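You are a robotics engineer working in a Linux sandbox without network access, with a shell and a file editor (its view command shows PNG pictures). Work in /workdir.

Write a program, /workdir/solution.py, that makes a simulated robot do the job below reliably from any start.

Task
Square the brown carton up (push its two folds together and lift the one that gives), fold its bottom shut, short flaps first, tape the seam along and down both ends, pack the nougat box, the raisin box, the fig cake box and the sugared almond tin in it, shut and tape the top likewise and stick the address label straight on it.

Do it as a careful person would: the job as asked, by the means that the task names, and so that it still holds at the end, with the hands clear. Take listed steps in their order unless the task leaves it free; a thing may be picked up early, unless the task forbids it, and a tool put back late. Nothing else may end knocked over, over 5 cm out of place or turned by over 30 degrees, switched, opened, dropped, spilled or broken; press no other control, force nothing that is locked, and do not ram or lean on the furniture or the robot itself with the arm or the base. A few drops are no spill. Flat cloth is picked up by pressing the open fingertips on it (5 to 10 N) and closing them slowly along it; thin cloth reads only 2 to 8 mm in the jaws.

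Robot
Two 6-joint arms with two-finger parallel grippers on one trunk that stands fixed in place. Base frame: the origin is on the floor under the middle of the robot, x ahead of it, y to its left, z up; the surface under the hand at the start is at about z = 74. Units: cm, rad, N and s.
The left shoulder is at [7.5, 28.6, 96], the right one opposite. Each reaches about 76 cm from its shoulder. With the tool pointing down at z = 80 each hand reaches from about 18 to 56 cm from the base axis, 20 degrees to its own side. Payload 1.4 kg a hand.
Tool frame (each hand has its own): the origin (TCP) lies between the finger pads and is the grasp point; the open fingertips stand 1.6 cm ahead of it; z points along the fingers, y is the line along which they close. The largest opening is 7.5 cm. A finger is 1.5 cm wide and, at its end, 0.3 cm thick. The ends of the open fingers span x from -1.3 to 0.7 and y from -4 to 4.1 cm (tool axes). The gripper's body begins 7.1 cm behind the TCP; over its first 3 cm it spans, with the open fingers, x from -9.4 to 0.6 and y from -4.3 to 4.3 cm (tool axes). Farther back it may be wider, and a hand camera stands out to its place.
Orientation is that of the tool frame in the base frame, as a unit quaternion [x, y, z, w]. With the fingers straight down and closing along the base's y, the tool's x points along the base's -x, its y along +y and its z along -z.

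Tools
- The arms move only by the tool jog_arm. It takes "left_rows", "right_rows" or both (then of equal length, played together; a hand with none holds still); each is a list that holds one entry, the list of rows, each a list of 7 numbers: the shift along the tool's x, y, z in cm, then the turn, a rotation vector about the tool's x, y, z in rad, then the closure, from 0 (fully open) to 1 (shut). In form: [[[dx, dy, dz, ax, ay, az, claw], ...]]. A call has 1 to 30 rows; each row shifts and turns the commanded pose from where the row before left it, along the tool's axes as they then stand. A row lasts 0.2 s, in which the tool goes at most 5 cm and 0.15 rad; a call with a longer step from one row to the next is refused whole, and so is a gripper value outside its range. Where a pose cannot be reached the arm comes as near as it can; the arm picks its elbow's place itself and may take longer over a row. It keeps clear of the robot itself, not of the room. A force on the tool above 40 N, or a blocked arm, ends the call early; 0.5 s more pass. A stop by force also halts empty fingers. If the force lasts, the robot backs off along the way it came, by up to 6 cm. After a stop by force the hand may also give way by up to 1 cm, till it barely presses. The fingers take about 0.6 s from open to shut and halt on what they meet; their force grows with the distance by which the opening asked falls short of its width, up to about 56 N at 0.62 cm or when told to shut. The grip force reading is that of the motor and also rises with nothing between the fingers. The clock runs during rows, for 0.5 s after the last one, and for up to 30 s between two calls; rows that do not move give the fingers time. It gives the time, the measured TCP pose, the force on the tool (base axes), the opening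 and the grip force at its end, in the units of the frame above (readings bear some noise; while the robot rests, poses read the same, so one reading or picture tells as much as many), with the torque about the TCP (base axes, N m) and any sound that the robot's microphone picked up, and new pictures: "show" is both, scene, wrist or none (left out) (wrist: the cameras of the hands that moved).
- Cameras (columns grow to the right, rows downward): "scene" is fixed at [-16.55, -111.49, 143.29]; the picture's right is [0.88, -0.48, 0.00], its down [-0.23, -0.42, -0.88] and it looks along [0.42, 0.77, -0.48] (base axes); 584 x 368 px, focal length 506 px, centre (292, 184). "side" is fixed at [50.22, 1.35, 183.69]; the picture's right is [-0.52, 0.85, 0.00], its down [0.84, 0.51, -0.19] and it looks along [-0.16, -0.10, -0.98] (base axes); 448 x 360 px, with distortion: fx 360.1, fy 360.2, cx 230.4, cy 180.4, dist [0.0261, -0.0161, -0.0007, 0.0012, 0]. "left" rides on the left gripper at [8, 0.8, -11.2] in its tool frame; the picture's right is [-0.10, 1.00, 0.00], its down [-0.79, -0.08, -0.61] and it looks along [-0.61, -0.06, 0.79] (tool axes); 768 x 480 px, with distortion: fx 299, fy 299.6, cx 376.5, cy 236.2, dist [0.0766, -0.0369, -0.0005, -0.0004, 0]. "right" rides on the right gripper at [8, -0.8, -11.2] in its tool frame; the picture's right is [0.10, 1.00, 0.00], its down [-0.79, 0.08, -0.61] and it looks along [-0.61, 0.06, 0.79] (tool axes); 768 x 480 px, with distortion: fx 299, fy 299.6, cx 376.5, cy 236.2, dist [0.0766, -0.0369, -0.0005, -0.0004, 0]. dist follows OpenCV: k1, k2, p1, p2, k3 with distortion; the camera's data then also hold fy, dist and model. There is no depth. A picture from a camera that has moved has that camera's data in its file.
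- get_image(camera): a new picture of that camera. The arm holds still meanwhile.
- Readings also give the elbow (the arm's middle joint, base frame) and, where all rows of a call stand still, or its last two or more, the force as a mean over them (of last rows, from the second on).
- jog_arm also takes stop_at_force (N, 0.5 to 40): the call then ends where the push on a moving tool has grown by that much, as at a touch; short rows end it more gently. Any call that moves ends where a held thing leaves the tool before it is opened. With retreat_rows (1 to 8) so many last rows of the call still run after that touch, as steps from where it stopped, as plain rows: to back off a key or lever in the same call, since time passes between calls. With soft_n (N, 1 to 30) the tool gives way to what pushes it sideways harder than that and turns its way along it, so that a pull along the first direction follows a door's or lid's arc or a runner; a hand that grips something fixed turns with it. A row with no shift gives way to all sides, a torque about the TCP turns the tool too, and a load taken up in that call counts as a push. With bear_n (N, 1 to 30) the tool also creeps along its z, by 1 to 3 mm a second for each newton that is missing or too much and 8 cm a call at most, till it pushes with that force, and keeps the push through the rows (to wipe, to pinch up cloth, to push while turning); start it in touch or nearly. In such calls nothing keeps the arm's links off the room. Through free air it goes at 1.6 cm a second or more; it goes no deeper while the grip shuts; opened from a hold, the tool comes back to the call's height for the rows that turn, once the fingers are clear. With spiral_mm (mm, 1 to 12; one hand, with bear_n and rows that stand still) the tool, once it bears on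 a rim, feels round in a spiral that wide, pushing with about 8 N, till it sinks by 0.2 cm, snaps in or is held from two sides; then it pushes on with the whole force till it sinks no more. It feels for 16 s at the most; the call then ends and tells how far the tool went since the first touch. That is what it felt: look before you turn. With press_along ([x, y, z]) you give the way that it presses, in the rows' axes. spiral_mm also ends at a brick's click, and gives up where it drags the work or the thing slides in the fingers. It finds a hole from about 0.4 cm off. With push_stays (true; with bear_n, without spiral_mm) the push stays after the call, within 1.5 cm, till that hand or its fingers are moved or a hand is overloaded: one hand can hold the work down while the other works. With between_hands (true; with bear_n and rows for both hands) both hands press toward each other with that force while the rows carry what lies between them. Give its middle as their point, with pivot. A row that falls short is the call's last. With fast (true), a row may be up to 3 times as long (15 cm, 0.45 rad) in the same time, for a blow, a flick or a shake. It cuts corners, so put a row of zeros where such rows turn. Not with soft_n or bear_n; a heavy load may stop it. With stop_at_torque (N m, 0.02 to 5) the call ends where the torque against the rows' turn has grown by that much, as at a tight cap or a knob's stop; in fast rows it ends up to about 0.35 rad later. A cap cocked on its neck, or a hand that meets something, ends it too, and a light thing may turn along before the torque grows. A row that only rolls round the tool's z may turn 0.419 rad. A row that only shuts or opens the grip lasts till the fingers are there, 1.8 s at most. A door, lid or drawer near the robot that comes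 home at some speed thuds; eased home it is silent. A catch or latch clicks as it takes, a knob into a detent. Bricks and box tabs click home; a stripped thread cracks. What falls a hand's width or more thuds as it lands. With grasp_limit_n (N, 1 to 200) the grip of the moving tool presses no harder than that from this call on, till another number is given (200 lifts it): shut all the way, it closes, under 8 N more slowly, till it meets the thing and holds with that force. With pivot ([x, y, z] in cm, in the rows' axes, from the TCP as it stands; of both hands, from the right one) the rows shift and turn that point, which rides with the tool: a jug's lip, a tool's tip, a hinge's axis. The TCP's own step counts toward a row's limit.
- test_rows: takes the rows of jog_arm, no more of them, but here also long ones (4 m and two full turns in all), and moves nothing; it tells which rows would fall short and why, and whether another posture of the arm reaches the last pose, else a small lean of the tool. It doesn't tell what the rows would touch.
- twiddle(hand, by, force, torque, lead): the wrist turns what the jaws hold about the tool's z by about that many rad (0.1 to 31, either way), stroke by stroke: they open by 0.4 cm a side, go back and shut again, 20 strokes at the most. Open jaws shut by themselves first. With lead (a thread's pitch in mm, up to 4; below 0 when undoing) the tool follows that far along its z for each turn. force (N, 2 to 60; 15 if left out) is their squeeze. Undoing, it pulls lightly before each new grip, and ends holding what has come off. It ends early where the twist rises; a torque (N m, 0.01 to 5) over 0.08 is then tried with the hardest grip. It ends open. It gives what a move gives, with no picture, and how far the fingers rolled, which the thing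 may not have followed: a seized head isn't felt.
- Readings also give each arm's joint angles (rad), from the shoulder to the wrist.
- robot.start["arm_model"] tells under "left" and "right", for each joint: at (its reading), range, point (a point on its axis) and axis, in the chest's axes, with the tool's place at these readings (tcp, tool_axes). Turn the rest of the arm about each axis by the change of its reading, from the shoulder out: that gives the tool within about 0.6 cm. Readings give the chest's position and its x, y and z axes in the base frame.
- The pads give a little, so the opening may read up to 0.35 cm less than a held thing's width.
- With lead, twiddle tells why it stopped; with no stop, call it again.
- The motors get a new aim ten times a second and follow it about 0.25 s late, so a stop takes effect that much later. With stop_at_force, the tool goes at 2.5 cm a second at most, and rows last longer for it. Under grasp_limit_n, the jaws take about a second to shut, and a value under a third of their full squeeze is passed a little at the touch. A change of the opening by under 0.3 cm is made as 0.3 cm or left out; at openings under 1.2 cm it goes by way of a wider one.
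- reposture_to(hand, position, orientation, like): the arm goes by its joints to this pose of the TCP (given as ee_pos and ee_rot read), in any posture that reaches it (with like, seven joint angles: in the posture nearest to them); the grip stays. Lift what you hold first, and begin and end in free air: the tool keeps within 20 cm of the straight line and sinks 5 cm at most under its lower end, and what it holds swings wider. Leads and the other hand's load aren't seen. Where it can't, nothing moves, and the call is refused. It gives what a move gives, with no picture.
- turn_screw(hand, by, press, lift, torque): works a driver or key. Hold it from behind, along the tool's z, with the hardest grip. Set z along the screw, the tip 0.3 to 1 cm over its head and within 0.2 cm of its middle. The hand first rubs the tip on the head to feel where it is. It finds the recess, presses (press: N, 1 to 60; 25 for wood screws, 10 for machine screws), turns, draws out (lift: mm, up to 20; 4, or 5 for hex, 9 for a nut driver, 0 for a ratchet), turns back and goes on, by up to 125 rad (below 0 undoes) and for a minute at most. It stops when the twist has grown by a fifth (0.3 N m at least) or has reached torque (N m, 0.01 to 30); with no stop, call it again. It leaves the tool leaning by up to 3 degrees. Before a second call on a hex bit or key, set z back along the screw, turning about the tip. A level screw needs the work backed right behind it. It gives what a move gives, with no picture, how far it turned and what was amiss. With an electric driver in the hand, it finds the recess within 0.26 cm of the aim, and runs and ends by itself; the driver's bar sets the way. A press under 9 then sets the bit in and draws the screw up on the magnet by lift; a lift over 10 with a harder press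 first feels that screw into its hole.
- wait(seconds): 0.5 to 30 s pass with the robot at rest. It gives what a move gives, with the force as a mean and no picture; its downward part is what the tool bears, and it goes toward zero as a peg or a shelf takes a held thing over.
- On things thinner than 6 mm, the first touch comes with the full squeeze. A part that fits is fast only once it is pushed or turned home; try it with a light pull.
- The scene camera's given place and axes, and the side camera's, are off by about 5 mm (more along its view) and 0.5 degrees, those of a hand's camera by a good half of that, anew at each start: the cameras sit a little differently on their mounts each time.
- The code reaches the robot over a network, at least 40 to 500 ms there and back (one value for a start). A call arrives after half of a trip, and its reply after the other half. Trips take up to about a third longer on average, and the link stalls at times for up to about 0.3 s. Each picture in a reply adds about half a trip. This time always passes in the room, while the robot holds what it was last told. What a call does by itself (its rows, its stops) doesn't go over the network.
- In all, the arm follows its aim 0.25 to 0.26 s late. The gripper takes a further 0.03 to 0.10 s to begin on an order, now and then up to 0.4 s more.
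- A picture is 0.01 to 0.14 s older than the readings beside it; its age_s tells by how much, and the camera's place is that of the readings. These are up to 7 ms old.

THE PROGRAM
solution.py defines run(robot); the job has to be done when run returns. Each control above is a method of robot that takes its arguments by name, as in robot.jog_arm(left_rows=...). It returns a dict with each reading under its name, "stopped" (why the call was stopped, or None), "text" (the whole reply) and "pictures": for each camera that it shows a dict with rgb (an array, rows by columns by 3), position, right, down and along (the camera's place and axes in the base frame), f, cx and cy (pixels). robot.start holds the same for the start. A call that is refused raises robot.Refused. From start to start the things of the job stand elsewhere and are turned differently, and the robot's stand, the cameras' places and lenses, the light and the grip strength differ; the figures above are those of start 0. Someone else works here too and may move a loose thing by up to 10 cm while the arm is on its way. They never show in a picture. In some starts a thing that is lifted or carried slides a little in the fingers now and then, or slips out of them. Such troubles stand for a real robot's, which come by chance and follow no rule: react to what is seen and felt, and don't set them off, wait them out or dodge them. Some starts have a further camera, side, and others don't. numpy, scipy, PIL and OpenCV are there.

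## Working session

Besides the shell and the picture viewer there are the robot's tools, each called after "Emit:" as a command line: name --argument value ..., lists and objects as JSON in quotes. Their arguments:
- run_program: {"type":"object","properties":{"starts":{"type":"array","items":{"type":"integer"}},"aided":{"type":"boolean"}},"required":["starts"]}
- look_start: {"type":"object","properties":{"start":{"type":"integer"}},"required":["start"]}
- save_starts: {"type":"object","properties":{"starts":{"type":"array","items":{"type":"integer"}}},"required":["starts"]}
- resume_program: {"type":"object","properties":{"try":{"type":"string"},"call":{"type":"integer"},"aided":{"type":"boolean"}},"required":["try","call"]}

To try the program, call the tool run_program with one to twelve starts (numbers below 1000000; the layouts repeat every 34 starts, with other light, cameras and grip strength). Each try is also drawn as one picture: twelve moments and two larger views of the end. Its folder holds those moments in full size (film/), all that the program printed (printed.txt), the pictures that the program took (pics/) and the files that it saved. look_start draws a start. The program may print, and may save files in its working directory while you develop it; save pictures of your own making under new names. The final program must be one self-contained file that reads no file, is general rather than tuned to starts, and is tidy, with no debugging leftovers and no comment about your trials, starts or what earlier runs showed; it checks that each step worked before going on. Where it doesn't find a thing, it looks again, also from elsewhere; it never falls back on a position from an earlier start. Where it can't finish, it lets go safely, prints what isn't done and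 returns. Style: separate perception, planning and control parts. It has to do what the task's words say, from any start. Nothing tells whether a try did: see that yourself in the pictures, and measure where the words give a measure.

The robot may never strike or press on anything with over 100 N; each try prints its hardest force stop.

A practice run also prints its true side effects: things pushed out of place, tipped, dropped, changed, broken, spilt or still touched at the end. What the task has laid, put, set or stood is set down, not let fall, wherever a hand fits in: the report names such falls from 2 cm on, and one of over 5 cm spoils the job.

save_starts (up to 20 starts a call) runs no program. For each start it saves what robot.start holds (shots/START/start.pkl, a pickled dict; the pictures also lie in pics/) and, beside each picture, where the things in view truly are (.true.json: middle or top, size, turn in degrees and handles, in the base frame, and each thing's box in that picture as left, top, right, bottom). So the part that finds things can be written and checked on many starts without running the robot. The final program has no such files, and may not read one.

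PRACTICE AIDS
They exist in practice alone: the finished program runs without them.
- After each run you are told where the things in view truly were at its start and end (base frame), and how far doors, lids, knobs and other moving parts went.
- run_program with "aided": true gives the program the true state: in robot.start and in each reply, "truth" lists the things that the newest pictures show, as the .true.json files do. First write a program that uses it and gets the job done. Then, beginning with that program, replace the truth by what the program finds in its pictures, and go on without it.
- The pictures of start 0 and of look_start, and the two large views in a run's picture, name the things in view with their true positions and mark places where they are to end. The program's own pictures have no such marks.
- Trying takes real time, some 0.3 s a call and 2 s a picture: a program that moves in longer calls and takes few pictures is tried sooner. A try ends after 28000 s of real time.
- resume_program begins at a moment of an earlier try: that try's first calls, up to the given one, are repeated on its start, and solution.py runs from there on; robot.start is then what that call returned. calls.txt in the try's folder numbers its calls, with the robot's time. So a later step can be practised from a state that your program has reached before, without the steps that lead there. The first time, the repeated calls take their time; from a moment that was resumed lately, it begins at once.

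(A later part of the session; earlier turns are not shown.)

```bash
cd /workdir && cat src/h_rig.py && cat src/f_room.py
```

```text
# ======================================================================================================================
# Control: the arms and the cameras
# ======================================================================================================================
class Trouble(Exception):
    """A step has not gone as it should."""


def check(condition, trouble):
    if not condition:
        raise Trouble(trouble)


class Aim:
    """What an arm is asked for in one row: a reading, the joints' lead for its push, and the closure."""

    def __init__(self, pose, lead, claw):
        self.pose, self.lead, self.claw = pose, lead, claw
        self.command, self.drift, self.trim = pose, np.zeros(6), np.zeros(3)


class Arm:
    """One arm's readings, and the commands that bring its soft, rubbing joints where they are wanted."""
    unsure = False

    def __init__(self, hand):
        self.hand, self.aim, self.point = hand, None, TIP
        self.weight, self.weight_at, self.load = 0.0, TIP, np.zeros((0, 4))

    def read(self, reply):
        self.at = Pose(reply[self.hand + '_ee_pos'], Rotation.from_quat(reply[self.hand + '_ee_rot']).as_matrix())
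        self.force, self.gap = np.array(reply[self.hand + '_contact_force'], float), reply[self.hand + '_finger_gap']
        if self.aim is None:
            self.aim = Aim(self.at, np.zeros(6), float(np.clip(1 - self.gap / FULL_GAP, 0, 1)))

    def carry(self, weight=0.0, at=TIP, balls=np.zeros((0, 4))):
        self.weight, self.weight_at, self.load = weight, at, balls

    def forget(self):
        """The robot has set its command to about where the tool is."""
        self.aim, self.unsure = Aim(self.at, np.zeros(6), self.aim.claw), True

    def rebase(self):
        """In free air: takes the robot's command to be the one that holds the tool where it is."""
        lead = self.aim.command.shifted(-self.aim.trim) @ self.aim.pose.inv()
        self.aim.pose, self.aim.command, self.aim.trim = self.at, lead @ self.at, np.zeros(3)

    @property
    def error(self):
        """From the fingertips, or the point that works, to where it should be."""
        return self.aim.pose @ self.point - self.at @ self.point

    def command(self, aims):
        """Works out each aim's command, which leads the joints by their friction, the load and the push."""
        last, q_last = self.aim, solve_arm(self.hand, self.aim.pose)[0]
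        for aim_ in aims:
            q = solve_arm(self.hand, aim_.pose)[0]
            aim_.drift = np.clip(last.drift + (q - q_last) / 0.004, -1, 1)
            aim_.trim = last.trim * math.exp(-norm(aim_.pose.p - last.pose.p) / 15)
            friction = vec(0.004, 0.006 + 0.0002 * norm((aim_.pose.p - ARM_BASE[self.hand])[:2]), 0.009, 0.007, 0.008, 0.006)
            lead = friction * aim_.drift + aim_.lead + strain(self.hand, Push(aim_.pose, Z * self.weight, self.weight_at))
            led = tool_pose(self.hand, q + lead) @ tool_pose(self.hand, q).inv() @ aim_.pose
            aim_.command = within_reach(self.hand, led.shifted(aim_.trim))
            last, q_last = aim_, q
        return aims


class Rig:
    """Both arms and the cameras. Poses are the true ones; the world knows how they read."""

    def __init__(self, robot, world):
        self.robot, self.world, self.heard = robot, world, ''
        self.arms = {hand: Arm(hand) for hand in HANDS}
        self.take(robot.start)
        pictures = robot.start['pictures']
        self.fixed_cameras = [name for name in pictures if name not in HANDS]
        self.mounts = {hand: View(hand, pictures[hand]).pose.inv() @ self.arms[hand].at for hand in HANDS}

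    def take(self, reply):
        if 'left_ee_pos' in reply:
            for arm in self.arms.values():
                arm.read(reply)
        self.heard += str(reply.get('heard') or '')
        return reply

    def call(self, name, **arguments):
        try:
            return self.take(getattr(self.robot, name)(**arguments))
        except self.robot.Refused as refusal:
            raise Trouble(f'the robot refused a call ({refusal})') from None

    def wait(self, seconds):
        self.call('wait', seconds=seconds)

    def view(self, name, picture=None):
        """A new picture of that camera, or a given one, made ready for fitting."""
        view = View(name, picture or self.call('get_image', camera=name)['pictures'][name])
        view.arms = [block for hand in HANDS for block in arm_blocks(hand, self.at(hand), self.arms[hand].gap)]
        if name in HANDS:
            view.tool = view.pose @ self.mounts[name]
            seen_from = view.tool @ self.at(name).inv()
            view.arms = [block.moved(seen_from) for block in view.arms]
        self.world.balance(view)
        return view

    def at(self, hand):
        return self.world.tool(hand, self.arms[hand].at)

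    def goal(self, hand):
        return self.world.tool(hand, self.arms[hand].aim.pose)

    def gap(self, hand):
        return self.arms[hand].gap

    def move(self, left=None, right=None, speed=8.0, rest=1, **options):
        """Follows waypoints: each a pose or push, a closure, or a pair of both. Then rests for some rows."""
        ways = {hand: way if isinstance(way, list) else [way] for hand, way in zip(HANDS, (left, right)) if way is not None}
        tracks = {hand: [self.arms[hand].aim] for hand in ways}
        for i in range(max(map(len, ways.values()))):
            ends = {hand: self.next_aim(hand, tracks[hand][-1], way[i] if i < len(way) else ()) for hand, way in ways.items()}
            count = math.ceil(max(self.rows_between(tracks[hand][-1], end, speed) for hand, end in ends.items()))
            for hand, end in ends.items():
                start = tracks[hand][-1]
                tracks[hand] += [Aim(start.pose.toward(end.pose, t), start.lead + (end.lead - start.lead) * t, end.claw)
                                 for t in np.linspace(0, 1, count + 1)[1:]]
        self.play({hand: track[1:] for hand, track in tracks.items()}, rest, options)

    def both(self, stances, **how):
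        self.move([stance['left'] for stance in stances], [stance['right'] for stance in stances], **how)

    def next_aim(self, hand, last, waypoint):
        pose, lead, claw = last.pose, last.lead, last.claw
        for part in waypoint if isinstance(waypoint, tuple) else (waypoint,):
            if isinstance(part, Pose):
                pose, lead = self.world.reading(hand, part), strain(hand, part)
            else:
                claw = float(part)
        return Aim(pose, lead, claw)

    @staticmethod
    def rows_between(start, end, speed):
        distance, angle = start.pose.gap(end.pose)
        return max(1, 5 * distance / speed - 1e-6, angle / 0.1, abs(end.lead - start.lead).max() / 0.02)

    def play(self, tracks, rest, options):
        """Sends the aims as rows, both hands' together, in calls of 30 at most."""
        tracks = {hand: self.arms[hand].command(track + [copy.copy(track[-1]) for _ in range(rest)]) for hand, track in tracks.items()}
        steps, last = [], {hand: self.arms[hand].aim for hand in tracks}
        for aims in (dict(zip(tracks, row)) for row in zip(*tracks.values())):
            count = math.ceil(max(1, *(np.max(last[hand].command.gap(aims[hand].command) / vec(4.9, 0.148)) for hand in aims)))
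            for t in np.linspace(0, 1, count + 1)[1:]:
                steps.append({hand: copy.copy(aims[hand]) for hand in aims})
                for hand in aims:
                    steps[-1][hand].command = last[hand].command.toward(aims[hand].command, t)
            last = aims
        for part in np.array_split(steps, math.ceil(len(steps) / 30)):
            self.jog(part, options)

    def jog(self, steps, options):
        rows = {}
        for hand in steps[0]:
            aims = [self.arms[hand].aim] + [step[hand] for step in steps]
            changes = [(a.command.inv() @ b.command, b.claw) for a, b in zip(aims, aims[1:])]
            rows[hand + '_rows'] = [[[*map(float, d.p), *map(float, rotvec(d.R)), claw] for d, claw in changes]]
        reply = self.call('jog_arm', **rows, **options)
        for hand, aim_ in steps[-1].items():
            self.arms[hand].aim = aim_
        short = {hand: norm(self.arms[hand].error) for hand in steps[0] if hand + ' hand out of reach' in reply['text']}
        for hand in HANDS if reply['stopped'] else short:
            self.arms[hand].forget()
        check(not reply['stopped'], reply['stopped'])
        check(max(short.values(), default=0) < 2.5, 'a hand fell short of its goal')

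    def grip(self, force, *hands):
        """Shuts the jaws."""
        self.move(**dict.fromkeys(hands, 1), rest=6, grasp_limit_n=force)

    def settle(self, *hands, within=0.15, tries=2):
        """In free air: trims the commands till the tools stand at their goals."""
        for _ in range(tries):
            off = [hand for hand in hands if within < norm(self.arms[hand].error) < 2.2]
            for hand in off:
                self.arms[hand].aim.trim = self.arms[hand].aim.trim + self.arms[hand].error
            if off:
                self.move(**dict.fromkeys(off, ()))

    def reach(self, speed=6.0, **ways):
        """Moves through free air and settles."""
        self.move(**ways, speed=speed)
        self.settle(*ways)

    def track(self, tries=3, within=0.5, speed=6.0, **goals):
        """In touch: goes to the goals and leans the commands on till the tools are there; gives the error left."""
        for _ in range(tries):
            self.move(**goals, speed=speed)
            error = max(norm(self.arms[hand].error) for hand in goals)
            for hand in goals:
                self.arms[hand].aim.trim = self.arms[hand].aim.trim + 0.8 * self.arms[hand].error
            if error < within:
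                break
        return error

    def relax(self, *hands):
        """Takes back what tracking has added to the commands."""
        for hand in hands:
            self.arms[hand].aim.trim = np.zeros(3)

    def lift(self, height, *hands):
        """Stops pushing, where the tools have got to, and raises them."""
        self.relax(*hands)
        self.move(**{hand: [self.at(hand).shifted(Z * z) for z in (0.4, height)] for hand in hands})

    def room(self, hand, gap=None, save=()):
        """The arm's room, with its jaws that far open, among the things, save the named ones, and beside the other arm."""
        balls = lambda arm, opening=None: np.r_[hand_balls(arm.gap if opening is None or arm.weight else opening), arm.load]
        idle = Room(self.world, other(hand), balls(self.arms[other(hand)]))
        centres, radii = idle.balls(solve_arm(other(hand), self.arms[other(hand)].at)[0])
        return Room(self.world, hand, balls(self.arms[hand], gap), self.world.blocks(*save), (centres[0], radii))

    def apart(self, hand, goal):
        """The room between the arms if this one went to the goal."""
        reads = {side: self.world.reading(hand, goal) if side == hand else self.arms[side].at for side in HANDS}
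        return arms_apart(*(solve_arm(side, read)[0] for side, read in reads.items()))[0]

    def travel(self, hand, goal, claw=None, save=()):
        """Goes to the goal by a way that keeps clear of everything."""
        arm = self.arms[hand]
        if arm.unsure:
            arm.rebase()
        claw = arm.aim.claw if claw is None else claw
        room = self.room(hand, FULL_GAP * (1 - claw), save)
        read = self.world.reading(hand, goal)
        start, (end, stretch) = solve_arm(hand, arm.aim.pose)[0], solve_arm(hand, read)
        check(min(stretch, *(end - JOINT_LOW), *(JOINT_HIGH - end)) > 0, f'the {hand} hand cannot reach its place')
        path = next(filter(None, (room.route(start, end, spare) for spare in (5, 3, 1.5, 0.6))), None)
        check(path, f'there is no way for the {hand} hand')
        self.play({hand: [Aim(pose, np.zeros(6), claw) for pose in room.paced(path)]}, 1, {})
        if arm.unsure or 2 < norm(arm.error) < 5:
            arm.rebase()
            arm.unsure = False
            self.move(**{hand: goal})

    def feel(self, hand, way, reach):
        """Creeps along a line till something holds the tool back, and gives the pose on the line at which it does."""
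        arm, start, idle = self.arms[hand], self.goal(hand), self.arms[hand].force
        for gone in np.arange(0.25, reach, 0.25):
            if arm.error @ way < 0.36:
                arm.aim.trim = arm.aim.trim + 0.7 * (arm.error - way * (arm.error @ way))
            self.move(**{hand: start.shifted(way * gone)}, speed=2.5)
            if arm.error @ way > 0.6 or (idle - arm.force) @ way > 3.5:
                return self.goal(hand).shifted(-way * (arm.error @ way))
        raise Trouble(f'the {hand} hand felt nothing')

    def skim(self, hand, way, reach, hover):
        """Touches the table, then creeps along just over it; gives the pose at which an edge stops it, or None."""
        arm = self.arms[hand]
        self.settle(hand)
        idle, gone = arm.force, 0.0
        start = self.feel(hand, -Z, 3.0).shifted(Z * hover)
        self.move(**{hand: [start.shifted(Z * 0.8), start.shifted(Z * 0.15)]}, speed=4)
        for _ in range(math.ceil(reach / 0.3) + 6):
            load, error = arm.force - idle, start.shifted(way * gone) @ TIP - self.at(hand) @ TIP
            if load[2] > 4 and error[2] > 0.12:
                arm.aim.trim = arm.aim.trim + Z * 0.3
            elif gone > 0.5 and (error @ way > 0.7 or -load @ way > 3.5):
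                return start.shifted(way * (gone - error @ way))
            else:
                arm.aim.trim = arm.aim.trim + Z * 0.7 * (error[2] if gone else error[2] + 0.1)
                gone += 0.3
            if gone > reach:
                break
            self.move(**{hand: start.shifted(way * gone)}, speed=2.5)
        return None


# ======================================================================================================================
# Planning: room to move
# ======================================================================================================================
TRUNK = Block(Pose((-3, 0, 60)), (36, 82, 54))


def other(hand):
    return HANDS[hand == 'left']


def tip_at(point, R, own=TIP):
    """The tool pose with that orientation which has the fingertips, or another point of its own, at the point."""
    return Pose(np.asarray(point, float) - R @ own, R)


class Push(Pose):
    """A tool pose at which the tool is to exert a force (base axes) at a point of its own."""

    def __init__(self, pose, force=(0, 0, 0), own=TIP):
        super().__init__(pose.p, pose.R)
        self.force, self.own = np.array(force, float), np.array(own, float)


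def strain(hand, pose):
    """How far the soft joints must be led past the pose for its push, short of where the arm would count as blocked."""
    if not isinstance(pose, Push):
        return np.zeros(6)
    axes, origins, _ = joint_axes(hand, solve_arm(hand, pose)[0])
    levers = np.cross(axes, pose @ pose.own - origins)
    lead = levers @ pose.force / JOINT_STIFFNESS
    return lead * min(1.0, 9.8 / max(norm(lead @ levers), 1e-6))


def arms_apart(left, right):
    """The room that the robot's own guard sees between its arms, for pairs of postures."""
    own = np.array([(-0.4, 0, -1, 1.0), (-3.6, 0, -5.6, 2.6), (-3.5, 0, -10.5, 4.6)])
    (a, r), (b, _) = arm_balls('left', left, own), arm_balls('right', right, own)
    r = r + (0, 0, 0, 0.5, 0.7, 0.8, 0, 0, 0)
    return (norm(a[:, :, None] - b[:, None]) - r[:, None] - r).min((1, 2))


def distances(blocks, points):
    """From the points to each block, along a new last axis."""
    R, p, half = (np.array(column) for column in zip(*((b.pose.R, b.pose.p, b.half) for b in blocks)))
    drum = np.array([b.form is DRUM for b in blocks])
    local = (points @ np.hstack(R)).reshape(*points.shape[:-1], -1, 3) - np.einsum('ki,kij->kj', p, R)
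    d = abs(local) - half
    d[..., drum, :2] = (norm(local[..., drum, :2]) - half[drum, 0])[..., None] * (1, 0) - (0, 99)
    return norm(np.maximum(d, 0)) + np.minimum(d.max(-1), 0)


class Room:
    """The room of an arm, and of the balls that ride on its tool; postures are joint angles as they read."""

    def __init__(self, world, hand, own, blocks=(), balls=None):
        flaws = world.belief[hand]
        self.hand, self.own, self.blocks, self.others = hand, own, list(blocks), balls
        self.zeros, self.floor = flaws[:6], world.floor
        self.foot = Pose(ARM_BASE[hand] + flaws[8:], from_rotvec((*flaws[6:8], 0))) @ Pose(-ARM_BASE[hand])

    def posture(self, pose):
        """The posture for a tool pose, and its least margin to a joint's end or to full stretch once it pushes."""
        q, stretch = solve_arm(self.hand, self.foot.inv() @ pose)
        led = q - self.zeros + strain(self.hand, pose)
        return q - self.zeros, min((led - JOINT_LOW).min(), (JOINT_HIGH - led).min(), stretch)

    def balls(self, q):
        centres, radii = arm_balls(self.hand, q + self.zeros, self.own)
        return self.foot @ centres, radii

    def trunk_gaps(self, q):
        """For each posture: the room to the trunk and to the arm's own shoulder."""
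        centres, radii = arm_balls(self.hand, q, hand_balls(0))
        trunk = TRUNK.distance(centres) - radii - 1.0
        trunk[:, 0] -= 4.4
        return np.c_[trunk.min(1), (norm(centres - ARM_BASE[self.hand]) - radii - 8)[:, :-4].min(1)]

    def gaps(self, q):
        """For each posture: the room to the trunk, the shoulder, the table, each block and the other balls."""
        centres, radii = self.balls(q)
        d = [centres[..., 2:] - self.floor]
        if self.blocks:
            d.append(distances(self.blocks, centres))
        if self.others is not None:
            d.append((norm(centres[:, :, None] - self.others[0]) - self.others[1]).min(-1, keepdims=True) - 2.0)
        return np.c_[self.trunk_gaps(q), (np.concatenate(d, -1) - radii[:, None]).min(1)]

    def route(self, start, goal, spare):
        """Postures from start to goal that keep the spare room, save near ends that have less; None if none are found."""
        ends = np.array([start, goal])
        spare = np.r_[np.minimum(spare, (1.0, 1.0, 3.0)), np.full(self.gaps(ends).shape[1] - 3, spare)]
        slack = np.minimum(self.gaps(ends) - 0.3, spare)
        weight = vec(40, 40, 30, 22, 18, 12)
        length = lambda a, b: norm((a - b) * weight)

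        def advance(a, b):
            q = np.linspace(a, b, int(length(a, b) / 1.2) + 2)
            need = np.minimum(spare, (slack + 0.2 * length(q[:, None], ends)[..., None]).min(1))
            hit = np.flatnonzero((self.gaps(q) < need).any(1))
            return q[max(hit[0] - 2, 0)] if len(hit) else b

        if advance(start, goal) is goal:
            return [start, goal]
        random, trees = np.random.default_rng(1), [[[start]], [[goal]]]
        nearest = lambda tree, q: tree[length(np.array([branch[-1] for branch in tree]), q).argmin()]
        lifted = [solve_arm(self.hand, tool_pose(self.hand, q).shifted(Z * z))[0] for z in (4, 8, 13) for q in (goal, start)]
        for i in range(700):
            a, b = trees if i % 2 else trees[::-1]
            q = a[random.integers(len(a))][-1] + random.normal(size=6) / weight * random.choice([2, 5, 12])
            q = np.clip(lifted[i] if i < len(lifted) else q, JOINT_LOW + vec(1, 1, 5, 1, 1, 1) * 0.1, JOINT_HIGH - 0.1)
            branch = nearest(a, q)
            q = advance(branch[-1], q)
            if length(q, branch[-1]) > 1:
                a.append(branch + [q])
                branch = nearest(b, q)
                met = advance(branch[-1], q)
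                if met is q:
                    path = a[-1] + branch[::-1]
                    return shortened(path if i % 2 else path[::-1], lambda p, q: advance(p, q) is q, random)
                if length(met, branch[-1]) > 2:
                    b.append(branch + [met])
        return None

    def paced(self, path):
        """Tool readings, a row apart, along a path of postures; slower at its ends and where there is little room."""
        q = np.concatenate([np.linspace(a, b, 24, endpoint=False) for a, b in zip(path, path[1:])] + [path[-1:]])
        poses = [tool_pose(self.hand, angles) for angles in q]
        steps = np.c_[[a.gap(b) for a, b in zip(poses, poses[1:])], abs(np.diff(q, axis=0)).max(1)] / (4, 0.135, 0.16)
        cost = np.r_[0, np.cumsum(steps.max(1) / np.clip(self.gaps(q[1:])[:, 2:].min(1) / 6, 0.35, 1) + 1e-9)]
        marks = np.cumsum(np.r_[0.5, np.ones(max(math.ceil(cost[-1]) - 1, 0)), 0.5])
        at = marks / marks[-1] * cost[-1]
        return [tool_pose(self.hand, angles) for angles in np.array([np.interp(at, cost, joint) for joint in q.T]).T]


def shortened(path, free, random):
    for _ in range(50):
        i, j = np.sort(random.uniform(0, len(path) - 1, 2))
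        a, b = (path[int(t)] + (path[int(t) + 1] - path[int(t)]) * (t % 1) for t in (i, j))
        if int(j) > int(i) and free(a, b):
            path = path[:int(i) + 1] + [a, b] + path[int(j) + 1:]
    return path
```

```bash
cd /workdir && sed -n 1,420p src/g_plans.py
```

```text
# ======================================================================================================================
# Planning: the stances of each step, and where on the table they have room
# ======================================================================================================================
EDGE, FINGER_ROOM = vec(0.5, 0, 1.6), 3.6


def footprint(place, length=LENGTH + 2 * BOARD, width=WIDTH + 2 * BOARD):
    """The room over a rectangle on the table."""
    return Block(place, (length, width, 200))


def shortfall(have, need, scale):
    return np.maximum(need - np.ravel(have), 0) / scale


class Plan:
    """A step at a place of the carton (x along it). FREE: the numbers that it may choose, with usual value and leeway."""
    FREE = {}
    OPENING, SPARE, APART, OVERHANG, LEFTMOST = 3.0, 2.4, 3.2, 0.0, 19.0
    thing, lack = 'carton', 0.0

    def __init__(self, place=None, **given):
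        self.place = place
        vars(self).update({name: usual for name, (usual, _) in self.FREE.items()}, **given)

    def at(self, place):
        moved = copy.copy(self)
        moved.place = place
        return moved

    def follow(self, world):
        """Takes over where the thing is now believed to be."""
        self.place = world.place(self.thing)

    def stances(self):
        """Key stances, each a pose or push for one hand or both."""
        return []

    def footprints(self):
        """The room that the carton takes up in this step."""
        return [footprint(self.place)]

    def own(self, hand):
        return hand_balls(self.OPENING)

    def obstacles(self, world):
        return world.blocks(self.thing, *GOODS)

    def wants(self, world):
        """What the stances lack in reach and room; 1 is a slight lack, 4 is none left."""
        stances, blocks, wants, led = self.stances(), self.obstacles(world), [], {}
        for hand in HANDS:
            poses = {i: stance[hand] for i, stance in enumerate(stances) if hand in stance}
            if poses:
                room = Room(world, hand, self.own(hand), blocks)
                q, margins = map(np.array, zip(*map(room.posture, poses.values())))
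                led[hand] = dict(zip(poses, q + [strain(hand, pose) for pose in poses.values()]))
                centres, radii = room.balls(q)
                wants += [shortfall(margins, 0.16, 0.04), shortfall(room.trunk_gaps(np.array(list(led[hand].values()))), 1.5, 0.5),
                          shortfall((distances(blocks, centres).min(-1) - radii).min(1), self.SPARE, self.SPARE / 4),
                          shortfall((centres[..., 2] - TABLE - radii)[:, 19:].min(1), 1.2, 0.3)]
        pairs = [i for i, stance in enumerate(stances) if len(stance) == 2]
        if pairs:
            wants.append(shortfall(arms_apart(*(np.array([led[hand][i] for i in pairs]) for hand in HANDS)), self.APART, 0.6))
        return np.concatenate(wants + [self.crowding(world)])

    def crowding(self, world):
        """What the carton lacks in room among the things, within the table's edges and beside the place for the goods."""
        if not self.footprints():
            return np.zeros(0)
        low = rim(world.blocks('carton', *GOODS))
        low = low[low[:, 2] < TABLE + 9]
        return shortfall([(block.distance(low).min() - 2.4, world.spare(rim([block])).min() + self.OVERHANG,
                           (self.LEFTMOST - rim([block])[:, 1].max()) / 4) for block in self.footprints()], 0, 0.6)

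    def taken(self, world):
        """Balls (x, y, z, radius) that the arms take up in this step."""
        balls = []
        for hand, pose in (item for stance in self.stances() for item in stance.items()):
            room = Room(world, hand, self.own(hand))
            centres, radii = room.balls(room.posture(pose)[0])
            balls.append(np.c_[centres[0], radii])
        return np.vstack(balls)


def tune(world, plans, leeway=()):
    """Sets the plans' free numbers and, given a leeway, their common place (x, y, yaw); gives the worst lack left."""
    free = [(plan, name, *values) for plan in plans for name, values in plan.FREE.items()]
    first, moves = plans[0].place, len(leeway)
    place_of = lambda steps: on_table(*(vec(*first.p[:2], first.yaw) + steps * leeway))

    def residuals(steps):
        for (plan, name, usual, spread), step in zip(free, steps[moves:]):
            setattr(plan, name, usual + spread * step)
        for plan in plans if moves else ():
            plan.place = place_of(steps[:3])
        return np.concatenate([steps] + [plan.wants(world) for plan in plans])

    starts = np.zeros((1, moves + len(free)))
    if moves and residuals(starts[0]).max() > 2:
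        grid = np.array([(x, y, turn) for x in np.arange(-1.2, 1.3, 0.4) for y in np.arange(-2.8, 2.9, 0.35) for turn in (-2, -1, 0, 1)])
        crowded = np.array([max(plan.at(place_of(at)).crowding(world).max() for plan in plans) for at in grid])
        grid = grid[crowded < crowded.min() + 3]
        starts = np.pad(grid[np.random.default_rng(0).permutation(len(grid))[:80]], ((0, 0), (0, len(free))))
        starts = starts[np.argsort([norm(residuals(steps)) for steps in starts])]
    found = []
    while len(starts) and len(found) < 5:
        steps = starts[0]
        starts = starts[norm(starts - steps) > 1.1]
        if len(steps):
            steps = optimize.least_squares(residuals, steps, bounds=(-3, 3), ftol=1e-2, xtol=1e-2, max_nfev=25).x
        found.append(steps)
        if residuals(steps)[len(steps):].max() < 0.8:
            break
    steps = min(found, key=lambda steps: norm(residuals(steps)))
    plans[0].lack = residuals(steps)[len(steps):].max()
    return plans[0].lack


def best_of(world, plans, enough=0.3):
    """The first of the plans that lacks next to nothing, else the one that lacks least."""
    tried = []
    for plan in plans:
        plan.lack = plan.wants(world).max()
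        if plan.lack < enough:
            return plan
        tried.append(plan)
    return min(tried, key=lambda plan: plan.lack)


def suits(world, plan, near=(0.8, 0.05)):
    """Whether the carton stands about as well for the plan where it is as at the plan's place."""
    place = world.place('carton')
    return (place.gap(plan.place) < vec(*near)).all() or tune(world, [plan.at(place)]) < max(1.5, plan.lack + 0.6)


class Moving(Plan):
    """A thing goes over the table from start to the place, in a bow where it needs one."""
    FREE = dict(bow_x=(0, 3), bow_y=(0, 3), bow_turn=(0, 0.1))
    SIZE, OVERHANG = (LENGTH + 2 * BOARD, WIDTH + 2 * BOARD), 2.0
    shares, turning = np.linspace(0, 1, 9)[1:-1], True

    def pose(self, share):
        """The thing at that share of its way."""
        bow, turn = 4 * share * (1 - share), wrap(self.place.yaw - self.start.yaw) * self.turning
        x, y, _ = self.start.toward(self.place, share).p + bow * vec(self.bow_x, self.bow_y, 0)
        return on_table(x, y, self.start.yaw + turn * (share + bow * self.bow_turn))

    def follow(self, world):
        self.start = world.place(self.thing)

    def footprints(self):
        return [footprint(self.pose(share), *self.SIZE) for share in self.shares if 0 < share < 1]


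class Sliding(Moving):
    """Fingertips press on the flat carton, at the given points of it, and slide it; one hand alone does not turn it."""
    OPENING, OVERHANG = 0.0, 7.0
    SIZE, PRESS = (24.6, 37.4), 5.0
    points = {}

    def pressing(self, share, z=0.7, force=0.0):
        stance = {}
        for hand, point in self.points.items():
            side, at = (1 if hand == 'left' else -1), self.pose(share) @ vec(*point, z)
            out, way = at - ARM_BASE[hand], self.pose(share + 0.02) @ vec(*point, z) - at
            own = vec(-0.25, 0.3 * side, 1.6)
            R = rot(Z, heading(out)) @ rot(Y, -np.interp(norm(out[:2]), (44, 68), (22, 54))) @ down(-90 * side)
            stance[hand] = Push(tip_at(at, R, own), force * (0.35 * unit(way) - Z), own)
        return stance

    def stances(self):
        return [self.pressing(share, 0.7, self.PRESS) for share in self.shares] if self.points else []

    def stroke(self, world):
        """The plan for the points under which the carton gets farthest, with the shares of the way that it gets."""
        ring = [vec(x, y) for x in (-9, 0, 9) for y in (-15, -7, 7, 15) if x or abs(y) > 7]
        leftward = lambda point: (self.start.R[:2, :2] @ point)[1]
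        options = [dict(left=point, right=-point) for point in sorted(ring, key=leftward, reverse=True) if leftward(point) > 0]
        options += [{hand: vec(0, 0)} for hand in HANDS]
        worst, turn, strokes = max(tune(world, [self]) + 0.5, 3.0), abs(wrap(self.place.yaw - self.start.yaw)), []
        for points in options:
            stroke, gone, lacks = copy.copy(self), [], []
            stroke.points, stroke.turning = points, len(points) == 2
            for share in np.linspace(0, 1, 9):
                stroke.shares = [share]
                tips = np.array([push @ push.own for push in stroke.pressing(share).values()])
                lacks.append(np.r_[stroke.wants(world), shortfall(world.spare(tips), 3, 0.5)].max())
                if lacks[-1] > worst:
                    break
                gone.append(share)
            stroke.shares = gone
            if len(gone) > 1:
                useful = len(points) == 2 or norm(self.place.p - self.start.p) > 2.5
                strokes.append((gone[-1] * (1 if len(points) == 2 else 0.4 if turn > 3 else 1.1) * useful - 0.02 * max(lacks[:len(gone)]), stroke))
        return max(strokes, key=lambda scored: scored[0])[1] if strokes else None


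class Squaring(Plan):
    """The left fingers pin a flap of the flat carton's lower side; the right ones push the right fold in and lift it."""
    FREE = dict(rim_tilt=(55, 3), pin_tilt=(42, 3), lift_tilt=(8, 7), left_tilt=(69, 3), right_tilt=(69, 3))
    OPENING, AJAR = 0.0, 10
    # The wall's angle; then the pushes toward the hinge and across the wall, the radius, the fingers' lean and their x.
    CRACK = np.array([(0, 3.5, 0, 15.2, 28, -4), (5, 3.5, 1, 15.2, 30, -4), (25, 3, 1, 15.2, 36, -4), (44, 2, 1, 15.0, 42, -4),
                      (62, 1.2, 1.3, 14.6, 46, -4)])
    LIFT = np.array([(5, 0, 0, 14.6, 32, -4), (13, 1.5, 1, 14.1, 42, -4), (25, 1, 1, 13.8, 54, -4), (45, 0.5, 1, 13.4, 60, -3),
                     (65, 0, 1, 12.7, 60, 0.5), (87, 0, 1, 11.7, 54, 4), (138, 0, 1, 11.7, 34, 4)])
    LOWER_TIP, LEFT_TIP, RIGHT_TIP = vec(-0.25, -FULL_GAP / 2, 1.6), vec(-0.25, 0.3, 1.6), vec(-0.25, -0.3, 1.6)

    @property
    def fold(self):
        """On the table under the lower side's right fold, at the bottom flaps' hinge."""
        return self.place @ Pose((-HEIGHT / 2, -3.5, 0))

    def follow(self, world):
        super().follow(world)
        self.opened = 90 - next(iter(world.rest('carton')), 88)

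    def rim(self, x, z):
        """The open jaws' lower finger, which is thin enough for the rim that the lower flap shows beyond the upper one."""
        return self.fold @ tip_at((x, 19.3, z), rot(Y, -self.rim_tilt) @ down(-90), self.LOWER_TIP)

    def pin(self, x, z):
        return self.fold @ tip_at((x, 9, z), rot(Y, -self.pin_tilt) @ down(-90), self.LEFT_TIP)

    def raising(self, table, own, angle, force, flat):
        """That point of the right hand with the wall raised so far; flat is the y and z at which it meets the flat fold."""
        inward, across, radius, lean, x = (np.interp(angle, table[:, 0], column) for column in table.T[1:])
        c, s = cos_sin(angle)
        pose = self.fold @ tip_at((x, flat[0] + 15.2 - radius * c, flat[1] + radius * s), rot(X, lean) @ down(0, self.lift_tilt), own)
        return Push(pose, force * self.fold.R @ (vec(0, s, c) * across + vec(0, c, -s) * inward), own)

    def crack(self, angle, force=0.0, flat=(-15.3, 0.3)):
        """The pad of the open jaws' lower finger on the fold."""
        return self.raising(self.CRACK, self.LOWER_TIP, angle, force, flat)

    def lift(self, angle, force=1.0, flat=(-15.3, 0.3)):
        """The shut fingers under the wall."""
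        return self.raising(self.LIFT, self.RIGHT_TIP, angle, force, flat)

    def under(self, angle):
        """The shut fingers beside the wall that stands so far up."""
        return self.lift(max(min(angle, 87) - 9, 5), 0, (-17.2, 0.3))

    def stances(self):
        pinned = Push(self.pin(-6, 0.7), -9 * Z, self.LEFT_TIP)
        sequel = Upending(start=self.fold @ Pose((HEIGHT / 2 + 0.8, LENGTH / 2, 0)), left_tilt=self.left_tilt, right_tilt=self.right_tilt)
        return [dict(left=self.rim(-9, 0.2), right=self.crack(0, 0, (-17.5, 0.3))), dict(left=self.rim(-7, 0.2), right=self.crack(62, 1)),
                dict(left=self.pin(-9, 1.5), right=self.under(22)), *sequel.first_stances(),
                *(dict(left=pinned, right=self.lift(angle)) for angle in (25, 45, 87, 138))]

    def footprints(self):
        return [footprint(self.place @ Pose((0.2, 3.9, 0)), 23, 42.8), footprint(self.fold @ Pose((-9, 12, 0)), 3, 8)]


class Upending(Plan):
    """Both hands pinch the side flaps of the lying carton (at start, x away from its mouth) and roll it onto its far end."""
    FREE = dict(left_tilt=(69, 3), right_tilt=(69, 3), left_retilt=(60, 6), right_retilt=(60, 4), bow_x=(0, 3), bow_y=(0, 3))
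    HALF, DEPTH, GRIP, LEAN, TURN = SHORT_WALL, 22.3, 6.2, 0, -90
    OPENING = 3.4

    @property
    def mouth(self):
        return self.start @ Pose(X * -10)

    @property
    def end(self):
        return self.place.spun(self.TURN) @ Pose(X * (self.GRIP + self.HALF - LONG_WALL - SHORT_WALL + BOARD / 2))

    def under(self, turn):
        """On the table between the hands, with the carton rolled so far."""
        share = np.interp(turn, (0, 50, 90), (0, 0.5, 1))
        return self.mouth.toward(self.end, share).shifted(4 * share * (1 - share) * vec(self.bow_x, self.bow_y, 0)) if turn else self.mouth

    def rolled(self, turn, second, lift=0.0, back=0.0):
        """The hands with the carton rolled so far, in their first grip or in their second, which they take at 50 degrees."""
        (c, s), under = cos_sin(turn), self.under(turn)
        tilts = (self.left_retilt + 50, self.right_retilt + 50) if second else (self.left_tilt, self.right_tilt)
        return {hand: (under @ tip_at((0, side * self.HALF, self.DEPTH * s + self.GRIP * c + lift),
                                      rot(Y, turn - tilt) @ rot(X, -side * self.LEAN) @ down())).ahead(-back)
                for hand, side, tilt in zip(HANDS, (1, -1), tilts)}

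    def follow(self, world):
        shear = math.radians(world.rest('carton')[0])
        self.start = world.place('carton') @ Pose((0.8, WIDTH / 2 - (self.GRIP - BOARD) * math.tan(shear), 0))

    def bringings(self, lying, start):
        """Plans for drawing the carton, by one side flap, from where it is lying to a better start."""
        grips = [lying.inv() @ self.mouth @ tip_at((0, side * self.HALF, self.GRIP), down(0, tilt)) for tilt in (62, 70) for side in (1, -1)]
        return (Bringing(start @ self.start.inv() @ lying, start=lying, hand=hand, grip=grip) for hand in HANDS for grip in grips)

    def first_stances(self):
        return [self.rolled(0, False, 0, 3.6)]

    def stances(self):
        return [*self.first_stances(), self.rolled(50, False), self.rolled(50, True), self.rolled(90, True, 1), self.rolled(90, True, 0, 5)]

    def footprints(self):
        """Also the room of what is low of the carton on its way."""
        swept = []
        for turn in (20, 35, 50, 60, 70, 80):
            c, s = cos_sin(turn)
            edge, before, beyond = self.DEPTH * c - self.GRIP * s, min(7 * c / s, 12), min(7 * s / c, 2 * (LONG_WALL + SHORT_WALL - self.HALF) * s)
            swept.append(footprint(self.under(turn) @ Pose(X * (edge + (beyond - before) / 2)), before + beyond, 2 * self.HALF + BOARD))
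        return [footprint(self.place), *swept]


class Righting(Upending):
    """The same for the carton that lies on a short wall with its bottom shut."""
    FREE = dict(Upending.FREE, left_tilt=(60, 4), right_tilt=(60, 4))
    HALF, DEPTH, GRIP, LEAN, TURN = LONG_WALL, 15.2, 11.0, 9, 0

    def follow(self, world):
        self.start = world.place('carton')


class Bringing(Moving):
    """One hand pinches a flap of the open carton and draws the carton along."""
    OPENING = 5.0

    @classmethod
    def options(cls, world, place, hinge):
        course = Moving(place, start=world.place('carton'))
        tune(world, [course])
        return (cls(**vars(course), hand=hand, grip=Pose(R=rot(Z, 90 * flap - 90)) @ tip_at(
                    (0, (SHORT_WALL, LONG_WALL)[flap % 2], hinge + 4.8), down(roll, tilt)))
                for tilt in (15, 30, 0, 45) for flap in (1, 3, 0, 2) for hand in HANDS[::-1] for roll in (0, 180))

    def way(self):
        return [self.pose(share).shifted(Z * 0.35) @ self.grip for share in np.linspace(0, 1, 8)]

    def stances(self):
        way = self.way()
        return [{self.hand: pose} for pose in (way[0].ahead(-5), *way, way[-1].ahead(-5))]


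class Drawing(Bringing):
    """The right hand draws the tape gun (at start) to the place by the end of its handle."""
    OPENING, SPARE = 6.5, 1.0
    thing, hand = 'gun', 'right'

    @classmethod
    def options(cls, place, start):
        return (cls(place, start=start, grip=GUN_ROLLER @ gun_grip(tilt, -25.5)) for tilt in (45, 38, 52))

    def footprints(self):
        return []


class Folding(Plan):
    """Stances on the upper flaps, whose hinges are at the given height. Flaps 0 to 3 are those at +x, +y, -x and -y."""
    BENT = 24

    @property
    def across(self):
        return self.place.spun(-90)

    def long_pinch(self, flap, angle, lead=0.0, up=0.0):
        """The right hand's pinch on the end of a long flap that is bent in so far."""
        side = flap - 2
        tilt = 75 if flap == 3 and self.hinge == BOTTOM_UP else 68
        hinge = self.across @ Pose((LONG_WALL * side, -8.9 if flap == 3 else -7.8, self.hinge), rot(Y, -angle * side))
        return hinge @ tip_at((0, 0, 4.3 + up), rot(Y, -lead * side) @ down(90, tilt))

    def leaving(self, flap):
        """The way of the opened fingers off a long flap that has sprung back."""
        return [self.long_pinch(flap, 41, 0, 1.5).ahead(-2), self.long_pinch(flap, 40, 0, 4.5).ahead(-3.6)]

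    def pair(self, frame, half, hinge, x, orientations, angle, force, out, up):
        """Both hands' open jaws on the backs of the flaps at the frame's left and right, which are folded so far."""
        c, s = cos_sin(angle)
        own = vec(-1 + 1.5 * ramp(angle, 30, 60), 0, 1.6)
        point = lambda side: (x, side * (half + out - 5.8 * s + 0.2 * c), hinge + up + 5.8 * c + 0.2 * s)
        force = force * ramp(angle, 25, 50)
        return {hand: Push(frame @ tip_at(point(side), R, own), frame.R @ vec(0, -side * c, -s) * force, own)
                for hand, side, R in zip(HANDS, (1, -1), orientations)}


class Tucking(Folding):
    """With the carton across: the short flaps are creased and folded, and the near long flap is bent over them."""
    FREE = dict(crease_tilt=(36, 6), left_lean=(22, 7), right_lean=(3, 7), left_tilt=(36, 5), hold_lean=(10, 6))
    creasers = {0: 'left', 2: 'left'}

    def short_pinch(self, flap, angle, back=0.0):
        side = 1 - flap
        hinge = self.across @ Pose((1.8, SHORT_WALL * side, self.hinge - HINGE_DROP), rot(X, angle * side))
        return (hinge @ tip_at((0, 0, 4.8), down(0, self.crease_tilt))).ahead(-back)

    def shorts(self, angle, force=0.0, out=0.0, up=0.0):
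        orientations = rot(Y, -self.left_lean) @ down(-90, self.left_tilt), rot(Y, -self.right_lean) @ down(90, 45)
        return self.pair(self.across, SHORT_WALL, self.hinge - HINGE_DROP, 0, orientations, angle, force, out, up)

    def hold(self, x, y, z, lean=0.0):
        """The left fingers' slanted edge laid over both short flaps."""
        return self.across @ tip_at((x, y, self.hinge + z), rot(Y, -self.hold_lean - lean) @ rot(X, -44) @ down(90), vec(-1, 0, 1.6))

    def stances(self):
        return [*({hand: self.short_pinch(flap, *at)} for flap, hand in self.creasers.items() for at in ((0, 5.8), (0, 0), (52, 0))),
                self.shorts(22, 0, 4.5, 1), self.shorts(55, 3.1), self.shorts(120, 3.1),
                dict(left=self.hold(2.5, 14, 5, 15), right=self.long_pinch(1, 0)), dict(left=self.hold(3, -6, 4.5)),
                dict(left=Push(self.hold(3.2, -6, -1.2), -2.5 * Z), right=self.long_pinch(1, 38, 2)),
                *(dict(right=self.long_pinch(*at).ahead(-back)) for at, back in (((1, 0), 6.5), ((1, 70, 2), 0), ((3, 0, 6), 6.5), ((3, 0), 0)))]


def gun_grip(tilt, along):
    """The right hand's pose on the gun's handle, from the roller."""
    c, s = cos_sin(tilt)
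    return Pose((along, HANDLE_Y, -0.6), aim(vec(s, 0, -c), vec(-1, 0, -1)))


class Sealing(Folding):
    """With the carton lengthwise: the second long flap is bent, both are folded and held, and the tape is rolled on."""
    FREE = dict(lean=(20, 6), weigh_tilt=(48, 3), weigh_x=(-6.5, 0.6), weigh_yaw=(-14, 6), grip_tilt=(30, 6), grip_along=(-18.6, 1.0),
                shift=(7, 3), side_lean=(40, 5))
    ROLLER, HALFWAY, WEIGHT, APART = 1.25, 3.0, 15.0, 4.6
    END = SHORT_WALL + BOARD / 2 + ROLLER
    GUN_BALLS = np.array([(0, 0, 1.5, 1.7), (0, 0, -1.5, 1.7), (-4, 2, 0, 3.5), (-10.1, 5.7, 0, 6.2), (-20, 3, 0, 2), (-26.5, 3, 0, 2.3)])
    held = None
```

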